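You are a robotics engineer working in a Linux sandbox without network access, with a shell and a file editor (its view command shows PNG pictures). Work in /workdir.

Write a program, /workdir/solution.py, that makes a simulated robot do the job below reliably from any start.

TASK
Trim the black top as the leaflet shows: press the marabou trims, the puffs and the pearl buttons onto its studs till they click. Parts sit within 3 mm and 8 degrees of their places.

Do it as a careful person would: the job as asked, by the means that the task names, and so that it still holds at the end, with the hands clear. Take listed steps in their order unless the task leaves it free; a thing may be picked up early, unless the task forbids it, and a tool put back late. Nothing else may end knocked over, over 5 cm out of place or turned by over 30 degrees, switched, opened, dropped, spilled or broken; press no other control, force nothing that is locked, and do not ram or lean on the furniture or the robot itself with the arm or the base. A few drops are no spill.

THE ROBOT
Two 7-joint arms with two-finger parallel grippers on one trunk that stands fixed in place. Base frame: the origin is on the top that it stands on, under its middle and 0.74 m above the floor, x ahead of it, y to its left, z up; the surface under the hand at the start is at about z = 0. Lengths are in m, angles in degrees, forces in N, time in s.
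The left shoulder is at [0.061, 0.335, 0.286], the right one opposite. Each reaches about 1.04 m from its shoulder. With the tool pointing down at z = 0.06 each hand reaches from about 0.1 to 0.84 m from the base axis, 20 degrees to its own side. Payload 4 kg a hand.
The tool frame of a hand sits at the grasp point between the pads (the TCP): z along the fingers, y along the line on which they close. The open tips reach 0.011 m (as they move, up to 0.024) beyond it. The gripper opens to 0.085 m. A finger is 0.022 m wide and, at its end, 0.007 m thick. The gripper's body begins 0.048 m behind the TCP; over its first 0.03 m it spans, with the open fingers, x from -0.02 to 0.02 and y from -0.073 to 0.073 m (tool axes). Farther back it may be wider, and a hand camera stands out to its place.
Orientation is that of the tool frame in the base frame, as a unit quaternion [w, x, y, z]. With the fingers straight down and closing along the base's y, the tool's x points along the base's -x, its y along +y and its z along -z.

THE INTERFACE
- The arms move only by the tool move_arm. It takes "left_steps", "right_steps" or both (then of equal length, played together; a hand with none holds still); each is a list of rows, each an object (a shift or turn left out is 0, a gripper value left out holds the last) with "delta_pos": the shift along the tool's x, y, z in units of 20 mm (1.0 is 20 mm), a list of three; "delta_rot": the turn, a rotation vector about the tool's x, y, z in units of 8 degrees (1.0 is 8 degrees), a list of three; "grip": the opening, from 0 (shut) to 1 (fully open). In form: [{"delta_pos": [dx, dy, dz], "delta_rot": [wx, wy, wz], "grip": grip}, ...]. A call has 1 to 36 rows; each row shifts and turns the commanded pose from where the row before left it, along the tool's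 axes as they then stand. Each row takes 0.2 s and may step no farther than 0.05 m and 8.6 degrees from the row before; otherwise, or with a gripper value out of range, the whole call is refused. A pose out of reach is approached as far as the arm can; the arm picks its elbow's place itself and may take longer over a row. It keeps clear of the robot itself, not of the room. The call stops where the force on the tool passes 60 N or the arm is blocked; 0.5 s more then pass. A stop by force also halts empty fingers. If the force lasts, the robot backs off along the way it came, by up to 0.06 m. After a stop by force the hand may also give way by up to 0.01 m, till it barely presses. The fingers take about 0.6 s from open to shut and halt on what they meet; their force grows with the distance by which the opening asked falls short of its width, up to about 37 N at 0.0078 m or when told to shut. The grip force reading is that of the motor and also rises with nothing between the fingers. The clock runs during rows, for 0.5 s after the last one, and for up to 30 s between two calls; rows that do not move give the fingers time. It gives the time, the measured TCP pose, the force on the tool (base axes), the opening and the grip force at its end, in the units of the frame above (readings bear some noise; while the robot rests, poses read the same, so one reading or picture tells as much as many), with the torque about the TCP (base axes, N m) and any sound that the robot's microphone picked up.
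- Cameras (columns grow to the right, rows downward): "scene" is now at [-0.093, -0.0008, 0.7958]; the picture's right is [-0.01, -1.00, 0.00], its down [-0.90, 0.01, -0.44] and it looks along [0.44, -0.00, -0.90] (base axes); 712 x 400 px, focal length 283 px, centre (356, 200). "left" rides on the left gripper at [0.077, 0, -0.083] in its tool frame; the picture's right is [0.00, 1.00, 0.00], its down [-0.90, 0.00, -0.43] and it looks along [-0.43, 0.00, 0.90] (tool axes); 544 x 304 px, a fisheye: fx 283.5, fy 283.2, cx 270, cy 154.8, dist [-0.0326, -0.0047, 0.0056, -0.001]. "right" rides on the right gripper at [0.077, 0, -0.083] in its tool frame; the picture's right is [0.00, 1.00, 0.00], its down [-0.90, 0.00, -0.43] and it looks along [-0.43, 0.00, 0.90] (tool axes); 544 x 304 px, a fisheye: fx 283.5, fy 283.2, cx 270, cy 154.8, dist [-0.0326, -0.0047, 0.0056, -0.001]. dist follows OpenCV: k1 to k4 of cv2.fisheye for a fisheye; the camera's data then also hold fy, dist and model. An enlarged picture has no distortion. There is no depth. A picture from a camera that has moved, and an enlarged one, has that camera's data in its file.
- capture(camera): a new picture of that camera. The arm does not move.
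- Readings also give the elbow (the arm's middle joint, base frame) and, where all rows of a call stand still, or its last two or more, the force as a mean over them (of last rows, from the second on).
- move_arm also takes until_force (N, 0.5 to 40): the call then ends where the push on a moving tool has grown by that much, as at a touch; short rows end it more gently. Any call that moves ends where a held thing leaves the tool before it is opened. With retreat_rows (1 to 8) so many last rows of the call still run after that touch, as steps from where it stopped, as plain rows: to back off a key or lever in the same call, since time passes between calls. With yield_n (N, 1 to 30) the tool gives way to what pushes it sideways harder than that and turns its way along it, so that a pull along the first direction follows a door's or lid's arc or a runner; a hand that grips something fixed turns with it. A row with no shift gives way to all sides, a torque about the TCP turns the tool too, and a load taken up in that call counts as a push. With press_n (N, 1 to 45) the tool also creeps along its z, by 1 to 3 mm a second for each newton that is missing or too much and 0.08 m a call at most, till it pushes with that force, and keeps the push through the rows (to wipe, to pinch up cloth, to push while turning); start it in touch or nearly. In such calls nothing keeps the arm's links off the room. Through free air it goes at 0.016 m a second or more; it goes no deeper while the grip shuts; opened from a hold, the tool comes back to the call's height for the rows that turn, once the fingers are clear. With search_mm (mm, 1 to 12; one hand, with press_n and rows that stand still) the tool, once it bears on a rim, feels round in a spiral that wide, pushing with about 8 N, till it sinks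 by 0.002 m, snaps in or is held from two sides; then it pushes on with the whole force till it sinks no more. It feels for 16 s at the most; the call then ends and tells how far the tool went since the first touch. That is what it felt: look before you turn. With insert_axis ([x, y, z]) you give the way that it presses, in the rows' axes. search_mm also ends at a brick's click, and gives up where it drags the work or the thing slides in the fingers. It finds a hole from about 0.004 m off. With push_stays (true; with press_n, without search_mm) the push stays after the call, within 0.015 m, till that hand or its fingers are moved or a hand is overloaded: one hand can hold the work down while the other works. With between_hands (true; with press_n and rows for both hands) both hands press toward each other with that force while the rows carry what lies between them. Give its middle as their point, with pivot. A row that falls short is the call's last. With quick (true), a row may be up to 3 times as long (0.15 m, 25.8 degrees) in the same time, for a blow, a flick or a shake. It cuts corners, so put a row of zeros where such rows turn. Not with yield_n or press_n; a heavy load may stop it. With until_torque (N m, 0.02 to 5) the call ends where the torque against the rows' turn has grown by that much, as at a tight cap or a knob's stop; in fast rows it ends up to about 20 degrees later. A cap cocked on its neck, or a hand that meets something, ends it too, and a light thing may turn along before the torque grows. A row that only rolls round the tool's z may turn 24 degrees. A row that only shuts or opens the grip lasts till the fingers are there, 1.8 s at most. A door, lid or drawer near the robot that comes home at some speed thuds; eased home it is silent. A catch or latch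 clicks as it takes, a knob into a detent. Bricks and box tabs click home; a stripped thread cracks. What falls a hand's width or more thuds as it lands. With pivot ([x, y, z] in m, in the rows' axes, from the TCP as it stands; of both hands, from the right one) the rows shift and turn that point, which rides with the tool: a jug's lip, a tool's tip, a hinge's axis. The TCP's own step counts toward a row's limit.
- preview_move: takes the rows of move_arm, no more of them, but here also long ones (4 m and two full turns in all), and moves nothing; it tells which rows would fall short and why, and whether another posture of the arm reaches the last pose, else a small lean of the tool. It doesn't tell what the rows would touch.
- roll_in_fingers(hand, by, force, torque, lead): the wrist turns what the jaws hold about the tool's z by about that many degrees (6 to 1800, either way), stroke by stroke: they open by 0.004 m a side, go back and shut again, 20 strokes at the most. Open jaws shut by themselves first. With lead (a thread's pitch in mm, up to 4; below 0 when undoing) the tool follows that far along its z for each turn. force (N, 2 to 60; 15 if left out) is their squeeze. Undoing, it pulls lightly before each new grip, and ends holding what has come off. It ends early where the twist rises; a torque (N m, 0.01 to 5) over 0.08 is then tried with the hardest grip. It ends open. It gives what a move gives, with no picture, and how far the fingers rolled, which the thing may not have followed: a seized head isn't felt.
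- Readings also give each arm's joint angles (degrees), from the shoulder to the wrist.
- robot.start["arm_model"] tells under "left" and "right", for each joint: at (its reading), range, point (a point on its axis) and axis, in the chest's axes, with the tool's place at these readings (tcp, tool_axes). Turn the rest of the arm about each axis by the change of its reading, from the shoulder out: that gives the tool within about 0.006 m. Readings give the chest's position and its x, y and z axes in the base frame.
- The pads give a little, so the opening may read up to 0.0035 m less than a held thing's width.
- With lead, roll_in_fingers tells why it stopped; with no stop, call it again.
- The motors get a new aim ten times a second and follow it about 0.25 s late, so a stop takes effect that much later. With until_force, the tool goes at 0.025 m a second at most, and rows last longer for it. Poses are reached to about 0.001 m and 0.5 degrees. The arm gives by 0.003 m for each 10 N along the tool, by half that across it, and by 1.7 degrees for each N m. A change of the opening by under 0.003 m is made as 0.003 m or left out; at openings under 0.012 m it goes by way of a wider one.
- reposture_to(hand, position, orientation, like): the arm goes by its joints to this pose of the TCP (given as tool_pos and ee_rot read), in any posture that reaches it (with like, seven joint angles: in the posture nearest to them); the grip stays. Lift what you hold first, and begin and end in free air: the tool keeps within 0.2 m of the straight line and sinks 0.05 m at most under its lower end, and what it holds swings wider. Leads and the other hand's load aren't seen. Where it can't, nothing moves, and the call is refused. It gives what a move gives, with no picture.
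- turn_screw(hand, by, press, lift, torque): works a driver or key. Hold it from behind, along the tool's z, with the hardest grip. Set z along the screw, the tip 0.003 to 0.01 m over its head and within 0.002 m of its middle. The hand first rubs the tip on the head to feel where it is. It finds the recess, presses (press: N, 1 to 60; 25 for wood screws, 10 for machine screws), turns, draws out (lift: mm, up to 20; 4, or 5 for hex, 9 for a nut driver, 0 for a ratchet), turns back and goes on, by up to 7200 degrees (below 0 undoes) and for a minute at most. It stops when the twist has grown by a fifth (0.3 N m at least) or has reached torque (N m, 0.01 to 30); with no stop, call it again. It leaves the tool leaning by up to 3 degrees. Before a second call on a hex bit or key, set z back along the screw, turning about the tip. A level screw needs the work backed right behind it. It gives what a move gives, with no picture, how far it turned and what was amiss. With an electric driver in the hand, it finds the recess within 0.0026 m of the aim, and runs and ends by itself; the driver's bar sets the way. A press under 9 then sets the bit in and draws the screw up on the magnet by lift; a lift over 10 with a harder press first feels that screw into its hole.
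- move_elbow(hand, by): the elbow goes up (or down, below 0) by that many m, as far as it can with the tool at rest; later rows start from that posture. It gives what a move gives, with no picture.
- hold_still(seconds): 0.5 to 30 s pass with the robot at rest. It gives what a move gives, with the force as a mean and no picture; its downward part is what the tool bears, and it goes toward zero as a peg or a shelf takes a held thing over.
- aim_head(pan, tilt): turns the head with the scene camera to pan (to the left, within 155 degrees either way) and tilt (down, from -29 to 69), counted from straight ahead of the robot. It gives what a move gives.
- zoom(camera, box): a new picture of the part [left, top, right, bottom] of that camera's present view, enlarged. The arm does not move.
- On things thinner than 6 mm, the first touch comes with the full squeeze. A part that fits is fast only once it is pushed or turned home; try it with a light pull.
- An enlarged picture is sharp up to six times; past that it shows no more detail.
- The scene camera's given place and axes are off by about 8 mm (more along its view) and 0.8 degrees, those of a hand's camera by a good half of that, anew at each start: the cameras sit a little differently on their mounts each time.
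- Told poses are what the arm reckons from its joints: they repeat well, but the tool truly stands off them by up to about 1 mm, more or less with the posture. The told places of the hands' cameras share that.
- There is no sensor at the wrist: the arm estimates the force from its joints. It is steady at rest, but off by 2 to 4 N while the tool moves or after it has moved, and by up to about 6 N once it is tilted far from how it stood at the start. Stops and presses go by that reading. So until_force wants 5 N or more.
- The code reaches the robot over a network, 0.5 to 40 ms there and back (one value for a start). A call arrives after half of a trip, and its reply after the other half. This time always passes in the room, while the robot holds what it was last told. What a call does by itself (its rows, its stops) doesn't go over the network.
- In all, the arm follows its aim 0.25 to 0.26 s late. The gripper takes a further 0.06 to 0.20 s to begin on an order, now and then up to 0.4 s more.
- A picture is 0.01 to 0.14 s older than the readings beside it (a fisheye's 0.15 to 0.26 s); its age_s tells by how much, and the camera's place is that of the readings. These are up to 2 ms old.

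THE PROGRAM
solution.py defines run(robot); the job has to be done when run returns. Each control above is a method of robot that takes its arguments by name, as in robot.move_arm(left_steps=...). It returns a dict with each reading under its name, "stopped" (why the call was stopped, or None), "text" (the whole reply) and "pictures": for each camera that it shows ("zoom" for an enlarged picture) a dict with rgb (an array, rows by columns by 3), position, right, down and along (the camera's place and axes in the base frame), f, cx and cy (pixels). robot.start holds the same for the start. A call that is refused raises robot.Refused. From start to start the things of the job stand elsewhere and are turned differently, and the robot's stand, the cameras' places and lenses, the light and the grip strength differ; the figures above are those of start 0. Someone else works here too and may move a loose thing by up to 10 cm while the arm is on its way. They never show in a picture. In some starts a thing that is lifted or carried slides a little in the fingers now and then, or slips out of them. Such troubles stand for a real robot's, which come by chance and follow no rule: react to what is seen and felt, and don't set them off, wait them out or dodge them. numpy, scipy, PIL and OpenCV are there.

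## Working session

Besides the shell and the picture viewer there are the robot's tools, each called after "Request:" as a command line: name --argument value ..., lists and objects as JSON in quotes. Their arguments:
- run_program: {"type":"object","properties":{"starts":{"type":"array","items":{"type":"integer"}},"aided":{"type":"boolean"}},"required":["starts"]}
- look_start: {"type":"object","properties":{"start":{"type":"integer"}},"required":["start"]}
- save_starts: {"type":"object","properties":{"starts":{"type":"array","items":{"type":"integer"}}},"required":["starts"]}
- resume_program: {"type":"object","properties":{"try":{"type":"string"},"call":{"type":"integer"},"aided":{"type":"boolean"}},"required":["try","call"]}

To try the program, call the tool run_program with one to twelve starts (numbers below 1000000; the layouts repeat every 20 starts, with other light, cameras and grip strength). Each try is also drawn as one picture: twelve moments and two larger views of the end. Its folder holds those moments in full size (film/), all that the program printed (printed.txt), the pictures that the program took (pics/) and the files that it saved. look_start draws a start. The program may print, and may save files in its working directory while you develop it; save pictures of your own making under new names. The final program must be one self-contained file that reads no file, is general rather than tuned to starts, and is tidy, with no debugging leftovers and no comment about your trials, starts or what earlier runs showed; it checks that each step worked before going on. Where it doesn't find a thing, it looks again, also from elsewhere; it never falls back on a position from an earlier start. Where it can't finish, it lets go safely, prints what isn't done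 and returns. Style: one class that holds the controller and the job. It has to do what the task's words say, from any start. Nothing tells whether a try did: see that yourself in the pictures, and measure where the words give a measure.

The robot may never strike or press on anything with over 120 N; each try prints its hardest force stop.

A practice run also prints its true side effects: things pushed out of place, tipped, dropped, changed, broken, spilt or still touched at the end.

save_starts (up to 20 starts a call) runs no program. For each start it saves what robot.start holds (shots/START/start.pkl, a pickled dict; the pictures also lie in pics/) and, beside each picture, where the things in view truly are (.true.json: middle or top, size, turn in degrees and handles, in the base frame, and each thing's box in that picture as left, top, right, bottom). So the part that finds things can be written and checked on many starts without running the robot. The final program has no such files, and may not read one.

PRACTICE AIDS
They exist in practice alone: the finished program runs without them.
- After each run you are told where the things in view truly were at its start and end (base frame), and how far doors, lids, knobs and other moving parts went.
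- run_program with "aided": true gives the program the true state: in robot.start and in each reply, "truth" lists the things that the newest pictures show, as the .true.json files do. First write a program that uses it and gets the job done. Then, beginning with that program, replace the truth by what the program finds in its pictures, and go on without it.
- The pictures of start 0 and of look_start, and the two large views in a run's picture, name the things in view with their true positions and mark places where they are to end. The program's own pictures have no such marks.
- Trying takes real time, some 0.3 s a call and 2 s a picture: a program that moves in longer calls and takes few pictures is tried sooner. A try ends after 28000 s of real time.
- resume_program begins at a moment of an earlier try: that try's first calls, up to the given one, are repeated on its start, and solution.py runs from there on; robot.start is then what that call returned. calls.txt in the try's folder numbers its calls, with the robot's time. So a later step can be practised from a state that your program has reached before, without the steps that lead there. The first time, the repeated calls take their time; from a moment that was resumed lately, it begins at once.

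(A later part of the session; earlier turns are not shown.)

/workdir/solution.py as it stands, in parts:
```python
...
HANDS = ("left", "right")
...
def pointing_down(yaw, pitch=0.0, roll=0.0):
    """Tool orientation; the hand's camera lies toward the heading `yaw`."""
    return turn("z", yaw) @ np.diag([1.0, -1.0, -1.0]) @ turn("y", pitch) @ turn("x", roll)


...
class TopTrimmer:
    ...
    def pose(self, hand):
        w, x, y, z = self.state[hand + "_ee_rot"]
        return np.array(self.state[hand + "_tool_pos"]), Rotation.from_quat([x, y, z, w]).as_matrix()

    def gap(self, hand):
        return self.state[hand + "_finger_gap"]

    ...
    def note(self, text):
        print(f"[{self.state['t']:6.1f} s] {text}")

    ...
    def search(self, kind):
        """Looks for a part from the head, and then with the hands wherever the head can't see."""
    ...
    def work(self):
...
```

```bash
cd /workdir; cat src/6_hand.py src/7_stray.py src/8_job.py; cat dev/aid_3.py dev/tail_run.py dev/sum.py dev/vw.py
```

```text
    # ------------------------------------------------------------------ handling

    def held_part(self, hand, grasp):
        """Where the part in a hand is, by the tool's pose."""
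        pos, rot = self.pose(hand)
        facing = rot @ grasp.rot.T
        return Part(grasp.kind, pos - facing @ grasp.pos, heading(facing[:, 0]))

    def holds(self, hand):
        return self.gap(hand) > 0.008

    def withdraw(self, hand, distance=HOVER):
        """Draws a hand back along its fingers."""
        pos, rot = self.pose(hand)
        self.move(hand, pos - distance * rot[:, 2], rot)

    def let_go(self, hand, kind):
        self.set_gap(hand, 2 * KINDS[kind].radius + RELEASE)
        self.withdraw(hand)

    def lose(self, kind, how):
        """Notes that a part lies nobody knows where or which way up, and ends the step."""
        self.dropped.add(kind)
        self.astray = True
        raise RuntimeError(f"the {kind} {how}")

    def sight(self, plan):
        """Where the plan's part lies, seen from just above it, as a stop. One that has gone astray may be taken unseen."""
        kind, expected = plan.part.kind, plan.part
        self.note_parts(self.look(plan.hand, CLOSE))
        for part in self.loose(kind):
            swivel = wrap(part.yaw - plan.pick.yaw, 180) if KINDS[kind].half else 0.0
            if part is not expected and np.linalg.norm(part.pos - expected.pos) < 0.012 and abs(swivel) < 12:
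                return part, np.r_[part.pos, plan.pick.yaw + swivel]
        if not self.astray:
            raise RuntimeError(f"the {kind} isn't seen where it lay")
        return expected, np.r_[expected.pos, plan.pick.yaw]

    def grip(self, hand, grasp, part, stop):
        """Goes down round a part and shuts the fingers; returns what went wrong, or None."""
        pos, rot = self.tool_at(grasp, stop)
        self.move(hand, pos - 0.035 * rot[:, 2], rot)
        if self.move(hand, pos + UP * 0.003 * bool(grasp.roll), rot, 0.004, until_force=7):
            if (self.pose(hand)[0] - pos)[2] > 0.004:
                return "the fingers met something on their way round"
        if part.tilt == 0 and not (np.abs(self.held_ends(self.look(hand, CLOSE), self.held_part(hand, grasp))) < 0.004).any():
            return "the fingers aren't round"
        if grasp.roll:
            # The lower finger rises as it shuts, unless it bears on the table.
            self.move(hand, pos - UP * 0.003, rot, 0.001, until_force=5)
            self.move(hand, self.pose(hand)[0] - UP * 0.002, rot)
        self.set_gap(hand, 0)
        if not self.holds(hand) or self.gap(hand) > 2 * KINDS[part.kind].radius + 0.004:
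            return "the fingers didn't get"
        return None

    def pick(self, plan):
        """Grips the plan's part; returns the stop at which it is held."""
        hand, grasp, kind = plan.hand, plan.grasp, plan.part.kind
        self.misses.append((hand, *self.tool_at(grasp, np.r_[plan.part.pos, plan.pick.yaw])))
        self.park(self.other(hand))
        self.set_gap(hand, grasp.gap)
        self.swing(hand, plan.pick.hover)
        part, stop = self.sight(plan)
        if not self.fingers_fit(self.tool_at(grasp, stop), grasp.gap + 0.0, part):
            raise RuntimeError(f"there is no room for the fingers beside the {kind}")
        trouble = self.grip(hand, grasp, part, stop)
        if trouble:
            self.set_gap(hand, grasp.gap)
            self.withdraw(hand)
            self.note_parts(self.look(hand, WIDE))
            raise RuntimeError(f"{trouble} the {kind}")
        self.misses.pop()
        self.parts = [other for other in self.parts if other is not part]
        held = self.held_part(hand, grasp)
        return np.r_[held.pos[:2], stop[2], stop[3] + wrap(held.yaw - stop[3])]

    def check_hold(self, hand, grasp):
        """Ends the step, with the hand clear, if the part has slipped out of it."""
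        if not self.holds(hand):
            self.withdraw(hand, 0.05)
            self.lose(grasp.kind, "has slipped out of the fingers")

    def carry(self, hand, grasp, poses):
        """Carries the held part through these poses, or sets it down where the arm is stopped."""
        if self.play(hand, self.rows(hand, poses)):
            self.call("hold_still", seconds=0.5)
            if self.holds(hand):
                self.set_down(hand, grasp, 0.06)
                self.lose(grasp.kind, "was set down where the arm was stopped")
        self.check_hold(hand, grasp)

    def set_down(self, hand, grasp, depth):
        """Lowers the held part till it stands, by `depth` at the most, and lets go of it."""
        pos, rot = self.pose(hand)
        for _ in range(2):
            if not self.move(hand, pos - UP * depth, rot, 0.002, until_force=5) or self.pushes(hand):
                break
        self.check_hold(hand, grasp)
        self.let_go(hand, grasp.kind)

    def pushes(self, hand):
        return self.state[hand + "_wrist_force"][2] > 2

    def stud_offset(self, view, place):
        """How far the studs near a place lie from where they are expected, as this picture has it."""
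        pixels, which = self.match_studs(view, 0.005)
        expected = self.from_board(STUDS[which], STUD_Z)
        weights = 1 / (0.06 ** 2 + np.sum((expected - place.pos) ** 2, axis=1))
        return weights @ (self.on_level(view, pixels, STUD_Z) - expected) / (weights.sum() + 40)

    def press(self, hand, force, **options):
        """Presses straight down, giving way sideways unless told otherwise."""
        options = options or {"yield_n": 3}
        self.play(hand, [{}] * 6, press_n=force, insert_axis=(self.pose(hand)[1].T @ -UP).tolist(), **options)

    def push_home(self, hand, pos):
        """Presses ever harder till it clicks, as long as the tool stays near a position; then eases off."""
        for force in (25, 35, 45, None):
            off = self.pose(hand)[0] - pos
            if self.fast or np.linalg.norm(off[:2]) > 0.006 or off[2] < -0.003:
                break
            if force:
                self.press(hand, force)
            else:
                self.move(hand, self.pose(hand)[0] - UP * 0.002, self.pose(hand)[1])
        self.press(hand, 5)

    def seat(self, hand, grasp, stop):
        """Feels the held part onto its studs and presses it; returns whether it sits on them, fast or not."""
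        pos, rot = self.tool_at(grasp, stop)
        self.fast = False
        self.carry(hand, grasp, [(np.r_[pos[:2], self.pose(hand)[0][2]], rot)])
        self.move(hand, pos + UP * 0.009, rot, 0.004, until_force=7)
        if self.holds(hand):
            self.move(hand, pos - UP * 0.005, rot, 0.001, until_force=5)
            self.call("hold_still", seconds=0.5)
        if self.holds(hand) and (self.pose(hand)[0] - pos)[2] < 0.009:
            self.press(hand, 15)
            if not self.fast and self.holds(hand) and (self.pose(hand)[0] - pos)[2] > 0.0013:
                self.press(hand, 15, search_mm=4)
            if self.holds(hand):
                self.push_home(hand, pos)
        return self.fast or not self.holds(hand) or (self.pose(hand)[0] - pos)[2] < -0.002

    def tamp(self, hand, grasp, stop):
        """Presses a part that sits on its studs with the shut finger tips, over each socket."""
        poses = self.tamping_poses(grasp, stop)
        here, rot = self.pose(hand)
        level = max(here[2], poses[0][0][2] + 0.008)
        self.move(hand, np.r_[here[:2], level], rot)
        self.set_gap(hand, 0)
        for pos, rot in poses:
            self.move(hand, np.r_[pos[:2], level], rot)
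            self.move(hand, pos - UP * 0.004, rot, 0.001, until_force=5)
            if abs((self.pose(hand)[0] - pos)[2]) > 0.003:
                self.fast = False
                break
            self.press(hand, 20)
            if len(poses) > 1:
                self.press(hand, 35)
            self.push_home(hand, pos)
            self.move(hand, np.r_[self.pose(hand)[0][:2], level], rot)

    def fasten(self, hand, grasp, place, stop, offset):
        """Fastens the part that is held above a place, `offset` along it from the grasp; returns whether it let go."""
        stop = np.r_[place.pos + self.stud_offset(self.look(hand, WIDE), place), stop[3]]
        if not self.seat(hand, grasp, stop - np.r_[turn("z", stop[3])[:, 0] * offset, 0]):
            return False
        if self.holds(hand):
            self.set_gap(hand, 2 * KINDS[grasp.kind].radius + RELEASE)
        if not self.fast or len(KINDS[grasp.kind].sockets) > 1:
            self.tamp(hand, grasp, stop)
        self.withdraw(hand)
        if not self.fast:
            self.lose(grasp.kind, "hasn't clicked")
        self.placed.append(place)
        return True

    def carry_out(self, plan):
        """Takes a part to the plan's target: onto its studs, or to a spot of the table."""
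        hand, grasp, target = plan.hand, plan.grasp, plan.target
        start, end = self.pick(plan), np.r_[target.pos, plan.put.yaw]
        ends = self.held_ends(self.look(hand, CLOSE), self.held_part(hand, grasp)) if target in self.places else [0.0]
        stops = self.route(hand, self.joints(hand), grasp, start, end, 0.6 * plan.keep)
        if not stops or not np.isfinite(ends).any():
            self.misses.append((hand, *self.pose(hand)))
            self.let_go(hand, grasp.kind)
            self.parts.append(plan.part)
            raise RuntimeError(f"the {grasp.kind} can't be carried in this grip")
        self.carry(hand, grasp, self.way(grasp, stops))
        if target in self.places:
            if self.fasten(hand, grasp, target, end, np.nanmean(ends)):
                return
            self.note(f"the {grasp.kind} won't go on, and goes back for a new grip")
            self.carry(hand, grasp, self.way(grasp, [np.r_[self.held_part(hand, grasp).pos, end[3]]] + stops[:0:-1]))
            self.dropped.add(grasp.kind)
            target = replace(plan.part, tilt=None)
        self.set_down(hand, grasp, stops[-1][2] + 0.001)
        self.parts.append(replace(target, tilt=0.0 if target.tilt == 0 else None))
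        self.astray = False

    def turn_over(self, plan):
        """Grips a toppled part, swings it toward upright and sets it down again."""
        hand, grasp = plan.hand, plan.grasp
        stop = self.pick(plan)
        part = Part(grasp.kind, stop[:3], plan.yaw + stop[3] - plan.pick.yaw, tilt=None)
        self.carry(hand, grasp, self.turning(part, self.pose(hand), plan.swing))
        self.set_down(hand, grasp, 0.02)
        self.parts.append(part)

    # ------------------------------------------------------------------ parts that have slipped

    def ground_height(self, points):
        """The height of what lies under these points: table, board, cups or parts."""
        local = self.to_board(points * [1, 1, 0])
        bulge = 1 - np.sum(((np.column_stack([local[:, 0], np.abs(local[:, 1])]) - CUP_MIDDLE[:2]) / CUP_HALF[:2]) ** 2, axis=1)
        heights = [(self.off_board(points) < 0) * (BOARD_Z + CUP_HALF[2] * np.sqrt(np.maximum(bulge, 0)))]
        for part in self.parts + self.placed:
            shape = KINDS[part.kind]
            over = self.part_clearance(points * [1, 1, 0] + UP * (part.pos[2] + shape.waist), part) < -0.003
            heights.append(over * (part.pos[2] + shape.outline[-1][1] - 0.002))
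        return np.max(heights, axis=0)

    def rest_level(self, part):
        """The height of a part's foot where it has come down on uneven ground."""
        steps = np.linspace(0.001, KINDS[part.kind].half + 0.004, 12)
        ahead, behind = (self.ground_height(part.pos + side * steps[:, None] * turn("z", part.yaw)[:, 0]) for side in (1, -1))
        return ((ahead[:, None] * steps + behind * steps[:, None]) / (steps[:, None] + steps)).max()

    def novelty(self, view, before, kind):
        """How surely each pixel shows a part of this kind that is new since an earlier picture, and not a known one."""
        self.read_colours(view)
        now, then = (np.log(cv2.GaussianBlur(shot.rgb.astype(np.float32), (0, 0), 1.5) + 6) for shot in (view, before))
        change = now - then
        change -= np.median(change[~view.hidden], axis=0)
        known = self.silhouette(view, [self.outline(part) for part in self.parts])
        known = ndimage.binary_dilation(known, iterations=3)
        return np.clip(np.abs(change).max(axis=2) / 0.2, 0, 1) * (view.masks[kind] & ~view.hidden & ~known)

    def find_stray(self, kind):
        """A part that has come to lie on the board or against something, as the head's pictures show it; or None."""
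        shape, cell = KINDS[kind], 0.0015
        grid = self.from_board(np.stack(np.meshgrid(np.arange(TABLE_FRONT, 0.4, cell), np.arange(TABLE_RIGHT, 0.65, cell),
                                                    indexing="ij"), axis=-1), 0.025)
        evidence = np.zeros(grid.shape[:2], np.float32)
        for view, before in zip(self.overview, self.before):
            seen = self.sample(view, self.novelty(view, before, kind).astype(np.float32), grid)
            evidence = np.where(np.isnan(seen), evidence, seen)
        span = np.arange(-42, 43) * cell
        local = np.stack(np.meshgrid(span, span, [0.0], indexing="ij"), axis=-1)[:, :, 0]
        best = (0.0, None, 0)
        for yaw in range(0, 180, 3) if shape.half else (0,):
            reach = turn("z", yaw)[:, 0] * shape.half
            kernel = np.clip((shape.radius - to_segment(local, -reach, reach)) / 0.005 + 0.3, 0, 1).astype(np.float32)
            score = cv2.filter2D(evidence, -1, kernel / kernel.sum())
            best = max(best, (score.max(), grid.reshape(-1, 3)[score.argmax()], yaw), key=lambda entry: entry[0])
        self.score = best[0]
        if best[0] < 0.4:
            return None
        part, pixel = Part(kind, best[1], self.board[2] + best[2], tilt=None), self.project(self.scene_view, best[1])
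        for _ in range(3):
            level = self.rest_level(part)
            part.pos = self.on_level(self.scene_view, pixel, level + shape.waist + 0.001) * [1, 1, 0] + UP * level
        return part

    def rescue(self, part):
        """Takes a stray part, as low down as there is room for the fingers, to where it can be looked at."""
        floor = self.ground_height(part.pos[None])[0] if KINDS[part.kind].half else part.pos[2]
        levels = np.arange(max(min(floor, BOARD_Z), part.pos[2] - 0.008), part.pos[2] + 0.0075, 0.0035)
        plan = self.fetch_plan([replace(part, pos=np.r_[part.pos[:2], level]) for level in levels], self.viewpoints)
        if not plan:
            raise RuntimeError(f"the stray {part.kind} can't be reached")
        self.carry_out(plan)

    def viewpoints(self, part):
        """A hand, and its postures that look at a part aslant from all round; None if there is no room for them."""
        for hand in self.nearer_hands(part.pos):
            postures = []
            for side in (90, 270) if KINDS[part.kind].half else (0, 90, 180, 270):
                for swivel, pitch in itertools.product((0, 20, -20), (-22, -10)):
                    rot = pointing_down(part.yaw + side + swivel, pitch)
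                    q = self.posture(hand, part.pos + UP * 0.01 - rot @ [-0.01, 0, 0.1], rot)
                    if q is not None and self.clearance(hand, q, 0.04, self.resting[self.other(hand)]) > KEEP:
                        postures.append(q)
                        break
                else:
                    break
            else:
                return hand, sorted(postures, key=lambda q: q[6])
        return None

    def stand_up(self, part):
        """One step toward having a part upright: makes room, looks which way up it lies, turns it."""
        raise RuntimeError("not written")

    # ------------------------------------------------------------------ the job

    def get_bearings(self):
        """Measures the board, the cameras, the leaflet and the walls."""
        self.find_board()
        self.guess_room()
        self.park(*HANDS)
        boards = []
        for hand in HANDS:
            self.calibrate(hand)
            boards.append(self.board)
            self.park(hand)
        self.board = np.mean(boards, axis=0)
        self.guess_room()
        self.measure_room()
        self.places = [Part(kind, self.from_board(spot, SEAT_Z), self.board[2] + 90)
                       for kind, spots in PLACES.items() for spot in spots]

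    def advance(self, place):
        """Does the next thing that is needed to get a part onto a place."""
        kind = place.kind
        if self.astray or not self.loose(kind):
            self.survey()
            stray = self.find_stray(kind)
            self.astray = stray is not None
            if stray:
                return self.rescue(stray)
        if not self.loose(kind):
            self.search(kind)
        standing = [part for part in self.loose(kind) if part.tilt == 0]
        if standing:
            return self.carry_out(self.make_plan(standing, place))
        if not self.loose(kind):
            raise RuntimeError(f"no loose {kind} can be found")
        return self.stand_up(self.loose(kind)[0])

    def fill(self, place):
        """Works at a place till a part has clicked onto it, or too much has gone wrong."""
        self.survey()
        self.before, self.misses, mishaps = self.overview, [], 0
        for _ in range(30):
            mishaps += not self.attempt(self.advance, place)
            if place in self.placed or mishaps > 10:
                break

    def work(self):
        if self.attempt(self.get_bearings):
            for place in self.places:
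                self.attempt(self.fill, place)
            self.attempt(self.park, *HANDS)
        missing = [kind for kind, spots in PLACES.items() for _ in spots]
        for place in self.placed:
            missing.remove(place.kind)
        print(f"Not done: {', '.join(missing)}." if missing else "All parts have clicked onto their studs.")
def run(robot):
    t=TopTrimmer(robot); np.set_printoptions(precision=4,suppress=True)
    log=[]; ol=t.look; oc=t.call; oz=robot.zoom; last={}
    class R:
        def __getattr__(s,k): return getattr(robot,k)
        def zoom(s,**a): r=oz(**a); last['truth']=r.get('truth'); return r
    t.robot=R()
    def look(c,w=None):
        v=ol(c,w); log.append(dict(vars(v),truth=last.get('truth'),t=t.state['t']))
        if c in HANDS:
            p,R_=t.pose(c)
            for x in last.get('truth') or []:
                d=R_.T@(np.array(x['centre'])-p)
                if np.linalg.norm(d)<0.06 and 'top' not in x['name'][-4:]: print(f"      #{len(log)-1} truth {x['name'][-6:]} {x['centre']} in tool {(d*1000).round()} yaw {x['yaw']} tilt {x['tilt']} z {x['foot_top_z']}")
        return v
    def call(k,**a):
        r=oc(k,**a); extra=[l[:150] for l in r['text'].split('\n') if not any(l.startswith(k) for k in('left','right','t:','chest','head','stops so','heard: snap','pictures')) and 'force on the tool changed' not in l and l.strip()]
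        if extra and k!='reposture_to' or r['stopped'] and 'changed' not in r['stopped']: print('      !',k,r['t'],extra)
        return r
    t.look=look; t.call=call
    try: t.work()
    finally:
        pickle.dump(dict(views=log,board=t.board,mount=t.mount,room=vars(t.room)),open('data.pkl','wb'))
        print('='*2100)


def run(robot):
    TopTrimmer(robot).work()
# sum.py RUN: short summary of the logs
import sys,glob,re
for d in sorted(glob.glob(f'/workdir/runs/{sys.argv[1]}_start*'),key=lambda d:int(d.split('start')[1])):
    L=open(d+'/printed.txt').read().split('\n'); print('##',d.split('/')[-1])
    for l in L:
        if l.strip() and not re.search(r'truth|\] press|\] studs|\] touch|\] ends|fitted|====|\] (button|puff|white trim|black trim) at|since the first touch',l): print('  ',l[:230])
# vw.py cols size run:index ... : contact sheet of logged views with masks
from off import *
def ld(d):
    d=glob.glob('/workdir/runs/'+d.replace('s','_start'))[0]; s,t,V,D=load(d); t.room=NS(**D['room']); t.guess=None
    return t,V
if __name__=='__main__':
    cols,size=int(sys.argv[1]),int(sys.argv[2]); ims=[]; C={}
    for a in sys.argv[3:]:
        d,idx=a.split(':')
        if d not in C:
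            C[d]=ld(d)
        t,V=C[d]
        for i in idx.split(','):
            m=i.endswith('m'); v=V[int(i.rstrip('m'))]; im=v.rgb[...,::-1].copy()
            if m:
                for u in V[1:7]: t.read_colours(u)
                t.read_colours(v); h=v.hidden|v.board; im[h]=im[h]*0.6+[60,0,0]
                for k,c in zip(v.masks,[(0,255,255),(255,255,0),(0,0,255),(255,0,255)]): im[v.masks[k]&~v.hidden]=im[v.masks[k]&~v.hidden]*.5+np.array(c)*.5
                print(d,i,[(p.kind,p.pos[:2].round(4).tolist(),round(p.yaw),round(p.whole,2),round(p.misfit*1e3,1)) for p in t.find_parts(v)])
            k=size/max(im.shape[:2]); im=cv2.resize(im,None,fx=k,fy=k,interpolation=cv2.INTER_AREA); o=np.zeros((size,size,3),'u1'); o[:im.shape[0],:im.shape[1]]=im[:size,:size]
            cv2.putText(o,f'{d}:{i}',(3,12),0,.4,(0,0,255)); ims.append(o)
    ims+=[ims[0]*0]*(-len(ims)%cols)
    cv2.imwrite('/workdir/v/a.png',np.vstack([np.hstack(ims[i:i+cols]) for i in range(0,len(ims),cols)]))
```

```bash
cd /workdir; cat dev/tail_common.py dev/off.py dev/t6.py dev/aid_5.py; ls runs | tail -30; ls runs/013_start0; head -c 1500 runs/013_start0/printed.txt
```

```text
import pickle
def dsave(name,pic,**k):
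    cv2.imwrite(name+'.png',pic['rgb'][...,::-1]); pickle.dump({**pic,**k},open(name+'.pkl','wb'))
def js(t,h,tag=''):
    L=t.state; print(tag,L[h+'_tool_pos'],'F',L[h+'_wrist_force'],'T',L[h+'_ft_torque'],'gap',L[h+'_finger_gap'],'t',L['t'],[l[:60] for l in L['text'].split('\n') if not any(l.startswith(k) for k in('left','right','t:','chest','head','stops so'))])
def tr(r,name,near):
    for t in r.get('truth',[]):
        if name in t['name'] and np.linalg.norm(np.array(t['centre'][:2])-near[:2])<0.05: print('   truth',t['centre'],t['yaw'],t['tilt'],t['foot_top_z'])
import sys,pickle,json,glob,numpy as np,cv2,importlib
from types import SimpleNamespace as NS
src=''.join(open(f).read() for f in sorted(glob.glob('/workdir/src/*.py')))
S=NS(); g={'__name__':__name__}; exec(compile(src,'src','exec'),g); globals().update({k:v for k,v in g.items() if not k.startswith('__')})
np.set_printoptions(precision=4,suppress=True,linewidth=170)
def mk(s): return TopTrimmer(NS(start=pickle.load(open(f'/workdir/shots/{s%20}/start.pkl','rb')),Refused=ValueError))
def truth(s):
    th={}
    for c in ('scene','left','right'):
        for t in json.load(open(f'/workdir/shots/{s%20}/pics/000_{c}.true.json'))['things']: th[(t['name'],tuple(t['centre']))]=t
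    return list(th.values())
def load(d):
    s=int(d.split('start')[1]); t=mk(s); D=pickle.load(open(d+'/data.pkl','rb')); t.board=D['board']; t.mount=D['mount']
    return s,t,[NS(**v) for v in D['views']],D
# offline planning check on true layouts
from off import *
import time,sys
from multiprocessing import Pool
def setup(s,seed=0):
    t=mk(s); T=truth(s); L=[x for x in T if 'leaf' in x['name']][0]
    bx=min((.266,.316,.366),key=lambda b:abs(L['centre'][0]-.275-b)); by=round(L['centre'][1]/.05+1e-9)*.05
    t.scene_view=t.make_view('scene',t.robot.start['pictures']['scene']); b=t.spot_top(t.scene_view); by=round(b[1]/.05)*.05
    t.board=np.array([bx,by,0.]); t.room=NS(leaflet=np.r_[L['centre'][:2],L['yaw']+90],back=bx+.378,left=by+.644)
    t.out_of_sight=lambda p:np.zeros(len(p))
    for x in T:
        if x is L or 'top' in x['name'].split()[-1]: continue
        k='button' if 'button' in x['name'] else 'puff' if 'puff' in x['name'] else 'white trim' if x['centre'][1]>by else 'black trim'
        t.parts.append(Part(k,np.r_[x['centre'][:2],0],x['yaw'] if 'trim' in k else 0.))
    t.resting={h:t.robot_balls(h,t.rest_posture(h)) for h in HANDS}
    if seed:
        r=np.random.default_rng(seed*100+s)
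        for p in t.parts:
            for _ in range(50):
                a=r.uniform(0,6.3); q=Part(p.kind,p.pos+r.uniform(.04,.1)*np.array([np.cos(a),np.sin(a),0]),p.yaw+r.uniform(-30,30)*('trim' in p.kind))
                o=t.outline(q); o[:,2]=.006
                if t.on_table(o,.01).all() and t.room_clearance(o).min()>.02 and t.ground_gaps(o+UP*.01,p).min()>.012: p.pos,p.yaw=q.pos,q.yaw; break
    return t
def one(a):
    s,seed=a; t=setup(s,seed); out=f'{s} n={len(t.parts)} b={t.board[:2]} '; worst=0
    for kind,pl in PLACES.items():
        for xy in pl:
            place=Part(kind,t.from_board(xy,SEAT_Z),90. if 'trim' in kind else 0.)
            t.places.append(place)
            for tries in range(5):
                c=[p for p in t.parts if p.kind==kind]
                if not c: out+=' ?'; break
                t0=time.time()
                try: P=t.make_plan(c,place)
                except RuntimeError: P=None
                worst=max(worst,time.time()-t0)
                if not P: out+=f' FAIL({kind},{[(p.pos[:2].round(3).tolist(),round(p.yaw)) for p in c]})'; break
                e=Rotation.from_matrix(pointing_down(0).T@P.grasp.rot).as_euler('YXZ',degrees=True).round().astype(int)
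                out+=f' {kind[0:2]}{P.hand[0].upper()}{e[0] or ""}'+(f'r{e[1]}' if e[1] else '')+('!!' if P.keep<.006 else '!' if P.keep<.01 else '')
                t.parts.remove(P.part)
                if P.target is place: t.placed.append(place); break
                t.parts.append(P.target); out+='>'
    return out+f' {worst:.1f}s'
if __name__=='__main__':
    seed=int(sys.argv[1]) if len(sys.argv)>1 else 0
    with Pool(2) as p:
        for o in p.imap(one,[(s,seed) for s in range(20)]): print(o,flush=True)
def run(robot):
    t=TopTrimmer.__new__(TopTrimmer); t.robot=robot; t.state=robot.start; h='right'; np.set_printoptions(precision=4,suppress=True)
    p0,R=t.pose(h); down=(R.T@-UP).tolist()
    def s(tag,pic=False):
        print(tag,t.pose(h)[0],t.gap(h),t.state[h+'_wrist_force'],t.state['t'],[l for l in t.state['text'].split('\n') if l.startswith('heard')],(t.state['stopped'] or '')[:80])
        if pic:
            r=robot.zoom(camera=h,box=[170,100,370,300])
            for x in r['truth']:
                if np.linalg.norm(np.array(x['centre'])-p0)<0.03: print('   ',x['name'],x['centre'],x['yaw'],x['tilt'],x['foot_top_z'])
    s('start',1)
    t.play(h,[{}]*6,press_n=2,insert_axis=down,yield_n=3); s('press2',1)
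    t.set_gap(h,0.028); s('open',1)
    t.move(h,p0+UP*.03,R); s('up',1)
    t.set_gap(h,0); t.move(h,p0+UP*.01,R,0.001,until_force=5); s('touch',1)
    for f in (15,25,35,45):
        t.play(h,[{}]*6,press_n=f,insert_axis=down,yield_n=3); s(f'press {f}',1)
    t.move(h,p0+UP*.04,R); s('up',1)
009_start11
009_start12
009_start14
009_start17
009_start2
009_start3
009_start5
009_start7
010_start3
011_start0
011_start1
011_start11
011_start3
012_start1
013_start0
013_start1
013_start11
013_start12
013_start14
013_start3
013_start7
013_start9
014_start3
015_start12
016_start12
017_start12
018_start13
018_start14
018_start3
018_start9
calls.txt
data.pkl
film
film.png
pics
printed.txt
solution.py
[  38.9 s] left camera fitted to the studs within 0.13 mm
[  68.1 s] right camera fitted to the studs within 0.11 mm
[  77.1 s] button at [ 0.49  -0.409] to [ 0.34  -0.1    0.024] right lean 0 keep 0.02
      #14 truth button [0.492, -0.41, 0.007] in tool [ 0.  0. 19.] yaw 142.0 tilt 0 z [0.0, 0.013]
      #15 truth button [0.492, -0.41, 0.007] in tool [ 0.  0. 19.] yaw 142.0 tilt 0 z [0.0, 0.013]
      #16 truth button [0.316, -0.1, 0.057] in tool [ 0.  0. 19.] yaw 142.0 tilt 0 z [0.05, 0.063]
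[  95.0 s] ends [-0.   0.6] -> [-1.  -0.2] gap 0.02
[  95.0 s] studs [11  8 12  1  2  3  4] [[-0.5, -0.0], [-0.3, -0.5], [-0.0, -0.2], [0.1, -0.4], [0.0, -0.1], [-0.0, 0.0], [-0.0, 0.0]]
[ 100.9 s] touch off [0.1 0.1 0.3]
[ 102.6 s] press 15 {'yield_n': 3}: [ 0.3403 -0.0998  0.0498] F [-3.9, -1.5, 14.2] False
[ 104.3 s] press 25 {'yield_n': 3}: [ 0.3395 -0.0999  0.0487] F [-4.5, -3.1, 26.5] True
[ 106.0 s] press 2 {'yield_n': 3}: [ 0.3395 -0.0999  0.0487] F [0.5, 1.0, 2.3] False
[ 108.0 s] button at [ 0.352 -0.41 ] to [ 0.296 -0.1    0.024] right lean 0 keep 0.02
      #18 truth button [0.354, -0.411, 0.007] in tool [ 1.  0. 20.] yaw 139.0 tilt 0 z [0.0, 0.013]
      #19 truth button [0.354, -0.41, 0.007] in tool [ 1. -0. 20.] yaw 139.0 tilt 0 z [0.0, 0.013]
      #20 truth button [0.273, -0.1, 0.055] in tool [ 1. -0. 20.] yaw 138.0 tilt 0 z [0.048, 0.061]
[ 124.8 s] ends [0.6 1.8] -> [0.4 1. ] gap 0.0196
[ 124.8 s] studs [ 7  8 11 13  4  1  2  3] [[-0.4, -0.3], [-0.5, -0.2], [-0.5, 0.
```

```bash
cd /workdir; cat > dev/aid_7.py <<'EOF'
import traceback
def instrument(robot):
    t=TopTrimmer(robot); np.set_printoptions(precision=4,suppress=True,linewidth=200)
    log=[]; ol=t.look; oc=t.call; oz=robot.zoom; last={}
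    class R:
        def __getattr__(s,k): return getattr(robot,k)
        def zoom(s,**a): r=oz(**a); last['truth']=r.get('truth'); return r
    t.robot=R(); t.log=log; t.last=last
    def look(c,w=None):
        v=ol(c,w); log.append(dict(vars(v),truth=last.get('truth'),t=t.state['t'],parts=[dict(vars(p)) for p in t.parts],placed=[dict(vars(p)) for p in t.placed]))
        if c in HANDS:
            p,R_=t.pose(c)
            for x in last.get('truth') or []:
                d=R_.T@(np.array(x['centre'])-p)
                if np.linalg.norm(d)<0.06 and 'top' not in x['name'][-4:]: print(f"      #{len(log)-1} truth {x['name'][-6:]} {x['centre']} in tool {(d*1000).round()} yaw {x['yaw']} tilt {x['tilt']} z {x['foot_top_z']}")
        return v
    def call(k,**a):
        r=oc(k,**a); extra=[l[:150] for l in r['text'].split('\n') if not any(l.startswith(k) for k in('left','right','t:','chest','head','stops so','heard: snap','pictures')) and 'force on the tool changed' not in l and l.strip()]
        if extra and k!='reposture_to' or r['stopped'] and 'changed' not in r['stopped']: print('      !',k,r['t'],extra)
        return r
    t.look=look; t.call=call
    def wrap_(name,before=None,after=None):
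        f=getattr(t,name)
        def g(*a,**k):
            if before: before(*a,**k)
            r=f(*a,**k)
            if after: after(r,*a,**k)
            return r
        setattr(t,name,g)
    def ang(g): return Rotation.from_matrix(pointing_down(0).T@g.rot).as_euler('YXZ',degrees=True).round()[:2]
    wrap_('carry_out',lambda P: t.note(f"plan: #{len(log)} {P.part.kind} {P.part.pos} yaw {P.part.yaw:.0f} tilt {P.part.tilt} -> {P.target.pos} {'PLACE' if P.target in t.places else 'spot'} {P.hand} {ang(P.grasp)} along {P.grasp.pos[0]:.3f} keep {P.keep}"))
    wrap_('turn_over',lambda P: t.note(f"turn: #{len(log)} {P.part.kind} {P.part.pos} yaw {P.part.yaw:.0f} tilt {P.part.tilt} swing {P.swing} {P.hand} {ang(P.grasp)}"))
    wrap_('press',None,lambda r,h,f,**o: t.note(f"press {f} {o or ''}: {t.pose(h)[0]} F {t.state[h+'_wrist_force']} gap {t.gap(h)} fast {t.fast} {[l[7:30] for l in t.state['text'].splitlines() if l.startswith('heard')]}"))
    wrap_('held_ends',None,lambda r,v,p: t.note(f"ends {(r*1000).round(1)}"))
    wrap_('stud_offset',None,lambda r,v,p: t.note(f"studs {(r*1000).round(1)}"))
    wrap_('find_stray',None,lambda r,k: t.note(f"stray #{len(log)} {k} score {getattr(t,'score',0):.2f} {r}"))
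    wrap_('search',lambda k: t.note(f"search #{len(log)} {k}"))
    t.wrap_=wrap_
    def save():
        pickle.dump(dict(views=log,board=t.board,mount=t.mount,room=vars(t.room) if t.room else None),open('data.pkl','wb'))
        print('='*2100)
    t.save=save
    return t
EOF
cat > dev/aid_8.py <<'EOF'
def run(robot):
    t=instrument(robot)
    try: t.work()
    except Exception: print(traceback.format_exc())
    t.save()
EOF
cat > dev/build.sh <<'EOF'
#!/bin/sh
# build.sh [tail]: solution.py from src (+ logging and an experiment tail); no argument = the final program
cd /workdir
if [ -n "$1" ]; then cat src/*.py dev/tail_common.py dev/aid_7.py $1 > solution.py; else cat src/*.py dev/tail_run.py > solution.py; fi
python3 -m py_compile solution.py
EOF
cat > dev/sum.py <<'EOF'
# sum.py RUN [START]: short summary of the logs
import sys,glob,re
for d in sorted(glob.glob(f'/workdir/runs/{sys.argv[1]}_start'+(sys.argv[2] if len(sys.argv)>2 else '*')),key=lambda d:int(d.split('start')[1])):
    L=open(d+'/printed.txt').read().split('\n'); print('##',d.split('/')[-1]); plan=''
    for l in L:
        if '] plan:' in l and 'PLACE' in l: plan=l; continue
        if l.strip() and not re.search(r'truth|\] press|\] studs|\] touch|\] ends|fitted|====|since the first touch',l):
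            if plan and ('] the' in l or '!' in l): print('  ',plan[:200]); plan=''
            print('  ',l[:230])
EOF
sed -i 's/,round(p.misfit\*1e3,1))/)/' dev/vw.py
sh dev/build.sh dev/aid_8.py
```

```text
(no output)
```

Request:
run_program --starts '[0,1,3,9,11,12]' --aided true

```text
start 0: the program ran to its end; ended at 715 s after 455 calls; force stops 0; side effects: none; picture: runs/019_start0/film.png
truly, at the start (base frame, m): marabou trim middle [0.488, 0.183, 0.01], turned -113.0 degrees; marabou trim middle [0.209, 0.356, 0.01], turned -85.0 degrees; marabou trim middle [0.073, 0.143, 0.01], turned -21.0 degrees; marabou trim middle [0.253, -0.394, 0.01], turned -121.0 degrees; marabou trim middle [0.404, -0.474, 0.01], turned -160.0 degrees; marabou trim middle [0.422, -0.353, 0.01], turned 3.0 degrees; marabou puff middle [0.574, 0.28, 0.014], turned 133.0 degrees; marabou puff middle [0.57, 0.178, 0.014], turned -155.0 degrees; pearl button middle [0.354, -0.411, 0.007], turned 139.0 degrees; pearl button middle [0.492, -0.41, 0.007], turned 142.0 degrees; pearl button middle [0.638, -0.393, 0.007], turned -49.0 degrees; trimming leaflet middle [0.594, -0.1, 0.133], turned -90.0 degrees
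truly, at the end (base frame, m): marabou trim middle [0.39, -0.217, 0.032], turned -90.0 degrees; marabou trim middle [0.39, 0.017, 0.032], turned 90.0 degrees; marabou trim middle [0.39, -0.1, 0.032], turned -90.0 degrees; marabou trim middle [0.207, -0.217, 0.032], turned -90.0 degrees; marabou trim middle [0.207, 0.017, 0.032], turned 90.0 degrees; marabou trim middle [0.207, -0.1, 0.032], turned -90.0 degrees; marabou puff middle [0.455, -0.005, 0.037], turned 148.0 degrees; marabou puff middle [0.455, -0.195, 0.037], turned -172.0 degrees; pearl button middle [0.297, -0.1, 0.029], turned 138.0 degrees; pearl button middle [0.34, -0.1, 0.029], turned 142.0 degrees; pearl button middle [0.254, -0.1, 0.029], turned -49.0 degrees
. -0. 16.] yaw 148.0 tilt 0 z [0.057, 0.085]
[ 696.4 s] studs [ 0.6  0.4 -0. ]
[ 705.1 s] press 15 : [ 0.4541 -0.0042  0.0531] F [-2.7, -0.2, 13.6] gap 0.034 fast False []
[ 706.8 s] press 25 : [ 0.4538 -0.0041  0.052 ] F [-1.9, 0.5, 24.1] gap 0.034 fast True ['snap']
[ 708.5 s] press 5 : [ 0.4537 -0.0041  0.052 ] F [1.6, -4.1, 4.9] gap 0.034 fast True []
All parts have clicked onto their studs.
==========================================================================================================================================================================================================================================================================================================================================================================================================================================================================================================================================================================================================================================================================================================================================================================================================================================================================================================================================================================================================================================================================================================================================================================================================================================================================================================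==========================================================================================================================================================================================================================================================================================================================================================================================================================================================================================================================================================================================================================================================================================================================================================================================================================================================================

start 1: the program ran to its end; ended at 782 s after 483 calls; force stops 0; side effects: none; picture: runs/019_start1/film.png
truly, at the start (base frame, m): marabou trim middle [0.197, 0.482, 0.01], turned -94.0 degrees; marabou trim middle [0.655, 0.481, 0.01], turned 0.0 degrees; marabou trim middle [0.488, 0.612, 0.01], turned -87.0 degrees; marabou trim middle [0.568, -0.185, 0.01], turned 70.0 degrees; marabou trim middle [0.123, 0.044, 0.01], turned -136.0 degrees; marabou trim middle [0.146, -0.175, 0.01], turned -116.0 degrees; marabou puff middle [0.572, 0.545, 0.014], turned 97.0 degrees; marabou puff middle [0.598, 0.628, 0.014], turned -149.0 degrees; pearl button middle [0.353, -0.134, 0.007], turned 85.0 degrees; pearl button middle [0.499, -0.291, 0.007], turned -173.0 degrees; pearl button middle [0.371, -0.061, 0.007], turned -103.0 degrees; trimming leaflet middle [0.637, 0.229, 0.133], turned -88.0 degrees
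truly, at the end (base frame, m): marabou trim middle [0.44, 0.2, 0.032], turned -90.0 degrees; marabou trim middle [0.44, 0.317, 0.032], turned -90.0 degrees; marabou trim middle [0.44, 0.083, 0.032], turned -90.0 degrees; marabou trim middle [0.257, 0.317, 0.032], turned -90.0 degrees; marabou trim middle [0.257, 0.2, 0.032], turned 90.0 degrees; marabou trim middle [0.257, 0.083, 0.032], turned -90.0 degrees; marabou puff middle [0.505, 0.295, 0.037], turned 97.0 degrees; marabou puff middle [0.505, 0.105, 0.037], turned -149.0 degrees; pearl button middle [0.347, 0.2, 0.029], turned 85.0 degrees; pearl button middle [0.39, 0.2, 0.029], turned -173.0 degrees; pearl button middle [0.304, 0.2, 0.029], turned -103.0 degrees
tool [ 0. -1. 14.] yaw 97.0 tilt 0 z [0.057, 0.085]
[ 763.8 s] studs [-0.4  0.1 -0. ]
[ 772.0 s] press 15 : [0.5054 0.295  0.0525] F [0.2, -0.2, 14.7] gap 0.0343 fast False []
[ 773.8 s] press 25 : [0.5049 0.2947 0.0514] F [-0.7, 0.1, 23.0] gap 0.0343 fast True ['snap']
[ 775.5 s] press 5 : [0.5049 0.2947 0.0514] F [5.0, -1.4, 3.7] gap 0.0343 fast True []
All parts have clicked onto their studs.
==================================================================================================================================================================================================================================================================================================================================================================================================================================================================================================================================================================================================================================================================================================================================================================================================================================================================================================================================================================================================================================================================================================================================================================================================================================================================================================================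==================================================================================================================================================================================================================================================================================================================================================================================================================================================================================================================================================================================================================================================================================================================================================================================================================================================================

start 3: the program ran to its end; ended at 793 s after 460 calls; force stops 0; side effects: none; picture: runs/019_start3/film.png
truly, at the start (base frame, m): marabou trim middle [0.331, 0.443, 0.01], turned 166.0 degrees; marabou trim middle [0.416, 0.33, 0.01], turned -89.0 degrees; marabou trim middle [0.049, 0.205, 0.01], turned -31.0 degrees; marabou trim middle [0.167, -0.313, 0.01], turned 48.0 degrees; marabou trim middle [0.346, -0.343, 0.01], turned -99.0 degrees; marabou trim middle [0.549, -0.355, 0.01], turned -59.0 degrees; marabou puff middle [0.217, 0.302, 0.014], turned -25.0 degrees; marabou puff middle [0.473, 0.277, 0.014], turned -137.0 degrees; pearl button middle [0.297, -0.358, 0.007], turned -170.0 degrees; pearl button middle [0.451, -0.343, 0.007], turned -84.0 degrees; pearl button middle [0.218, -0.418, 0.007], turned -49.0 degrees; trimming leaflet middle [0.539, 0.004, 0.133], turned -91.0 degrees
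truly, at the end (base frame, m): marabou trim middle [0.34, 0.0, 0.032], turned 90.0 degrees; marabou trim middle [0.34, -0.117, 0.032], turned -90.0 degrees; marabou trim middle [0.049, 0.203, 0.01], turned -31.0 degrees; marabou trim middle [0.157, -0.117, 0.032], turned 90.0 degrees; marabou trim middle [0.157, 0.0, 0.032], turned -90.0 degrees; marabou trim middle [0.157, 0.117, 0.032], turned -90.0 degrees; marabou puff middle [0.405, 0.095, 0.037], turned -54.0 degrees; marabou puff middle [0.405, -0.095, 0.037], turned -90.0 degrees; pearl button middle [0.247, 0.0, 0.029], turned -170.0 degrees; pearl button middle [0.29, 0.0, 0.029], turned -85.0 degrees; pearl button middle [0.204, 0.0, 0.029], turned -50.0 degrees
0.097, 0.071] in tool [-0.  0. 17.] yaw -54.0 tilt 1 z [0.057, 0.085]
[ 769.7 s] studs [ 0.  -0.7 -0. ]
[ 778.5 s] press 15 : [0.4039 0.0936 0.0543] F [-1.6, -1.5, 14.0] gap 0.0349 fast False []
[ 780.3 s] press 25 : [0.4036 0.093  0.0532] F [-3.2, -2.2, 23.4] gap 0.0349 fast True ['snap']
[ 782.0 s] press 5 : [0.4036 0.0929 0.0532] F [1.7, 2.4, 6.3] gap 0.0349 fast True []
Not done: white trim.
================================================================================================================================================================================================================================================================================================================================================================================================================================================================================================================================================================================================================================================================================================================================================================================================================================================================================================================================================================================================================================================================================================================================================================================================================================================================================================================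====================================================================================================================================================================================================================================================================================================================================================================================================================================================================================================================================================================================================================================================================================================================================================================================================================================================================

start 9: the program ran to its end; ended at 1066 s after 690 calls; force stops 0; side effects: none; picture: runs/019_start9/film.png
truly, at the start (base frame, m): marabou trim middle [0.533, 0.338, 0.01], turned -84.0 degrees; marabou trim middle [0.178, 0.391, 0.01], turned -94.0 degrees; marabou trim middle [0.166, 0.18, 0.01], turned 57.0 degrees; marabou trim middle [0.371, -0.335, 0.01], turned 107.0 degrees; marabou trim middle [0.557, -0.495, 0.01], turned -79.0 degrees; marabou trim middle [0.586, -0.318, 0.01], turned -160.0 degrees; marabou puff middle [0.429, 0.445, 0.014], turned 170.0 degrees; marabou puff middle [0.347, 0.297, 0.014], turned 6.0 degrees; pearl button middle [0.493, -0.321, 0.007], turned -126.0 degrees; pearl button middle [0.523, -0.39, 0.007], turned 59.0 degrees; pearl button middle [0.455, -0.453, 0.007], turned -66.0 degrees; trimming leaflet middle [0.644, 0.0, 0.133], turned -90.0 degrees
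truly, at the end (base frame, m): marabou trim middle [0.44, -0.117, 0.032], turned -90.0 degrees; marabou trim middle [0.44, 0.117, 0.032], turned -90.0 degrees; marabou trim middle [0.44, 0.0, 0.032], turned 90.0 degrees; marabou trim middle [0.275, -0.073, 0.031], turned -129.0 degrees; marabou trim middle [0.257, 0.117, 0.032], turned 90.0 degrees; marabou trim middle [0.439, 0.324, 0.01], turned -91.0 degrees; marabou puff middle [0.505, -0.095, 0.037], turned 171.0 degrees; marabou puff middle [0.505, 0.095, 0.037], turned 6.0 degrees; pearl button middle [0.347, 0.0, 0.029], turned -126.0 degrees; pearl button middle [0.39, 0.0, 0.029], turned 59.0 degrees; pearl button middle [0.304, 0.0, 0.029], turned -71.0 degrees
0 tilt 2 z [0.0, 0.029]
[1045.2 s] ends [-1.6  0. ]
      #180 truth u puff [0.504, 0.096, 0.07] in tool [-2. -0. 15.] yaw 6.0 tilt 2 z [0.055, 0.085]
[1050.2 s] studs [-0.7 -0.7 -0. ]
[1058.1 s] press 15 : [0.5058 0.0937 0.0514] F [1.2, 2.8, 14.7] gap 0.0343 fast True ['snap']
[1059.8 s] press 5 : [0.5058 0.0938 0.0514] F [3.8, 0.9, 5.7] gap 0.0343 fast True []
Not done: black trim, black trim.
=================================================================================================================================================================================================================================================================================================================================================================================================================================================================================================================================================================================================================================================================================================================================================================================================================================================================================================================================================================================================================================================================================================================================================================================================================================================================================================================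===================================================================================================================================================================================================================================================================================================================================================================================================================================================================================================================================================================================================================================================================================================================================================================================================================================================================

start 11: the program ran to its end; ended at 806 s after 503 calls; force stops 0; side effects: none; picture: runs/019_start11/film.png
truly, at the start (base frame, m): marabou trim middle [0.202, 0.428, 0.01], turned 2.0 degrees; marabou trim middle [0.405, 0.44, 0.01], turned 45.0 degrees; marabou trim middle [0.41, 0.301, 0.01], turned -157.0 degrees; marabou trim middle [0.416, -0.403, 0.01], turned 66.0 degrees; marabou trim middle [0.291, -0.337, 0.01], turned -88.0 degrees; marabou trim middle [0.627, -0.249, 0.01], turned 169.0 degrees; marabou puff middle [0.292, 0.247, 0.014], turned -57.0 degrees; marabou puff middle [0.155, 0.266, 0.014], turned 31.0 degrees; pearl button middle [0.572, -0.355, 0.007], turned 118.0 degrees; pearl button middle [0.511, -0.279, 0.007], turned 101.0 degrees; pearl button middle [0.595, -0.298, 0.007], turned -117.0 degrees; trimming leaflet middle [0.639, 0.0, 0.133], turned -91.0 degrees
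truly, at the end (base frame, m): marabou trim middle [0.44, 0.117, 0.032], turned -90.0 degrees; marabou trim middle [0.44, 0.0, 0.032], turned 90.0 degrees; marabou trim middle [0.44, -0.117, 0.032], turned 90.0 degrees; marabou trim middle [0.257, 0.0, 0.032], turned -90.0 degrees; marabou trim middle [0.257, 0.117, 0.032], turned -90.0 degrees; marabou trim middle [0.365, -0.321, 0.01], turned 93.0 degrees; marabou puff middle [0.505, -0.095, 0.037], turned -59.0 degrees; marabou puff middle [0.505, 0.095, 0.037], turned 30.0 degrees; pearl button middle [0.347, 0.0, 0.029], turned 118.0 degrees; pearl button middle [0.304, 0.0, 0.029], turned 99.0 degrees; pearl button middle [0.39, 0.0, 0.029], turned -117.0 degrees
, 0.097, 0.071] in tool [-2.  0. 16.] yaw 30.0 tilt 1 z [0.057, 0.085]
[ 787.7 s] studs [ 0.9 -0.3 -0. ]
[ 796.0 s] press 15 : [0.5067 0.0945 0.0531] F [-3.9, 1.3, 14.7] gap 0.0335 fast False []
[ 797.7 s] press 25 : [0.5061 0.0947 0.0524] F [-4.0, 1.3, 23.1] gap 0.0335 fast True ['snap']
[ 799.4 s] press 5 : [0.5061 0.0947 0.0524] F [0.3, -0.2, 6.6] gap 0.0335 fast True []
Not done: black trim.
====================================================================================================================================================================================================================================================================================================================================================================================================================================================================================================================================================================================================================================================================================================================================================================================================================================================================================================================================================================================================================================================================================================================================================================================================================================================================================================================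================================================================================================================================================================================================================================================================================================================================================================================================================================================================================================================================================================================================================================================================================================================================================================================================================================================================

start 12: the program ran to its end; ended at 703 s after 451 calls; force stops 0; side effects: none; picture: runs/019_start12/film.png
truly, at the start (base frame, m): marabou trim middle [0.348, 0.388, 0.01], turned -173.0 degrees; marabou trim middle [0.481, 0.316, 0.01], turned -110.0 degrees; marabou trim middle [0.167, 0.224, 0.01], turned -156.0 degrees; marabou trim middle [0.6, -0.461, 0.01], turned -47.0 degrees; marabou trim middle [0.402, -0.276, 0.01], turned -145.0 degrees; marabou trim middle [0.256, -0.301, 0.01], turned -114.0 degrees; marabou puff middle [0.683, 0.26, 0.014], turned -87.0 degrees; marabou puff middle [0.402, 0.282, 0.014], turned -156.0 degrees; pearl button middle [0.574, -0.324, 0.007], turned 61.0 degrees; pearl button middle [0.61, -0.255, 0.007], turned 75.0 degrees; pearl button middle [0.408, -0.348, 0.007], turned 99.0 degrees; trimming leaflet middle [0.643, 0.004, 0.133], turned -92.0 degrees
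truly, at the end (base frame, m): marabou trim middle [0.44, 0.0, 0.032], turned 90.0 degrees; marabou trim middle [0.44, -0.117, 0.032], turned -90.0 degrees; marabou trim middle [0.44, 0.117, 0.032], turned 90.0 degrees; marabou trim middle [0.257, 0.117, 0.032], turned 90.0 degrees; marabou trim middle [0.257, 0.0, 0.032], turned -90.0 degrees; marabou trim middle [0.257, -0.117, 0.032], turned -90.0 degrees; marabou puff middle [0.678, 0.27, 0.014], turned -76.0 degrees; marabou puff middle [0.505, -0.095, 0.037], turned -156.0 degrees; pearl button middle [0.39, 0.0, 0.029], turned 61.0 degrees; pearl button middle [0.304, 0.0, 0.029], turned 75.0 degrees; pearl button middle [0.347, 0.0, 0.029], turned 103.0 degrees
left the tool; the commanded pose is now the measured one']
[ 694.3 s] the puff has slipped out of the fingers
[ 701.0 s] stray #92 puff score 0.03 None
[ 701.0 s] not written
[ 701.0 s] not written
[ 701.0 s] not written
[ 701.0 s] not written
[ 701.0 s] not written
[ 701.0 s] not written
[ 701.0 s] not written
[ 701.0 s] not written
[ 701.0 s] not written
[ 701.0 s] not written
Not done: puff.
====================================================================================================================================================================================================================================================================================================================================================================================================================================================================================================================================================================================================================================================================================================================================================================================================================================================================================================================================================================================================================================================================================================================================================================================================================================================================================================================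================================================================================================================================================================================================================================================================================================================================================================================================================================================================================================================================================================================================================================================================================================================================================================================================================================================================
```

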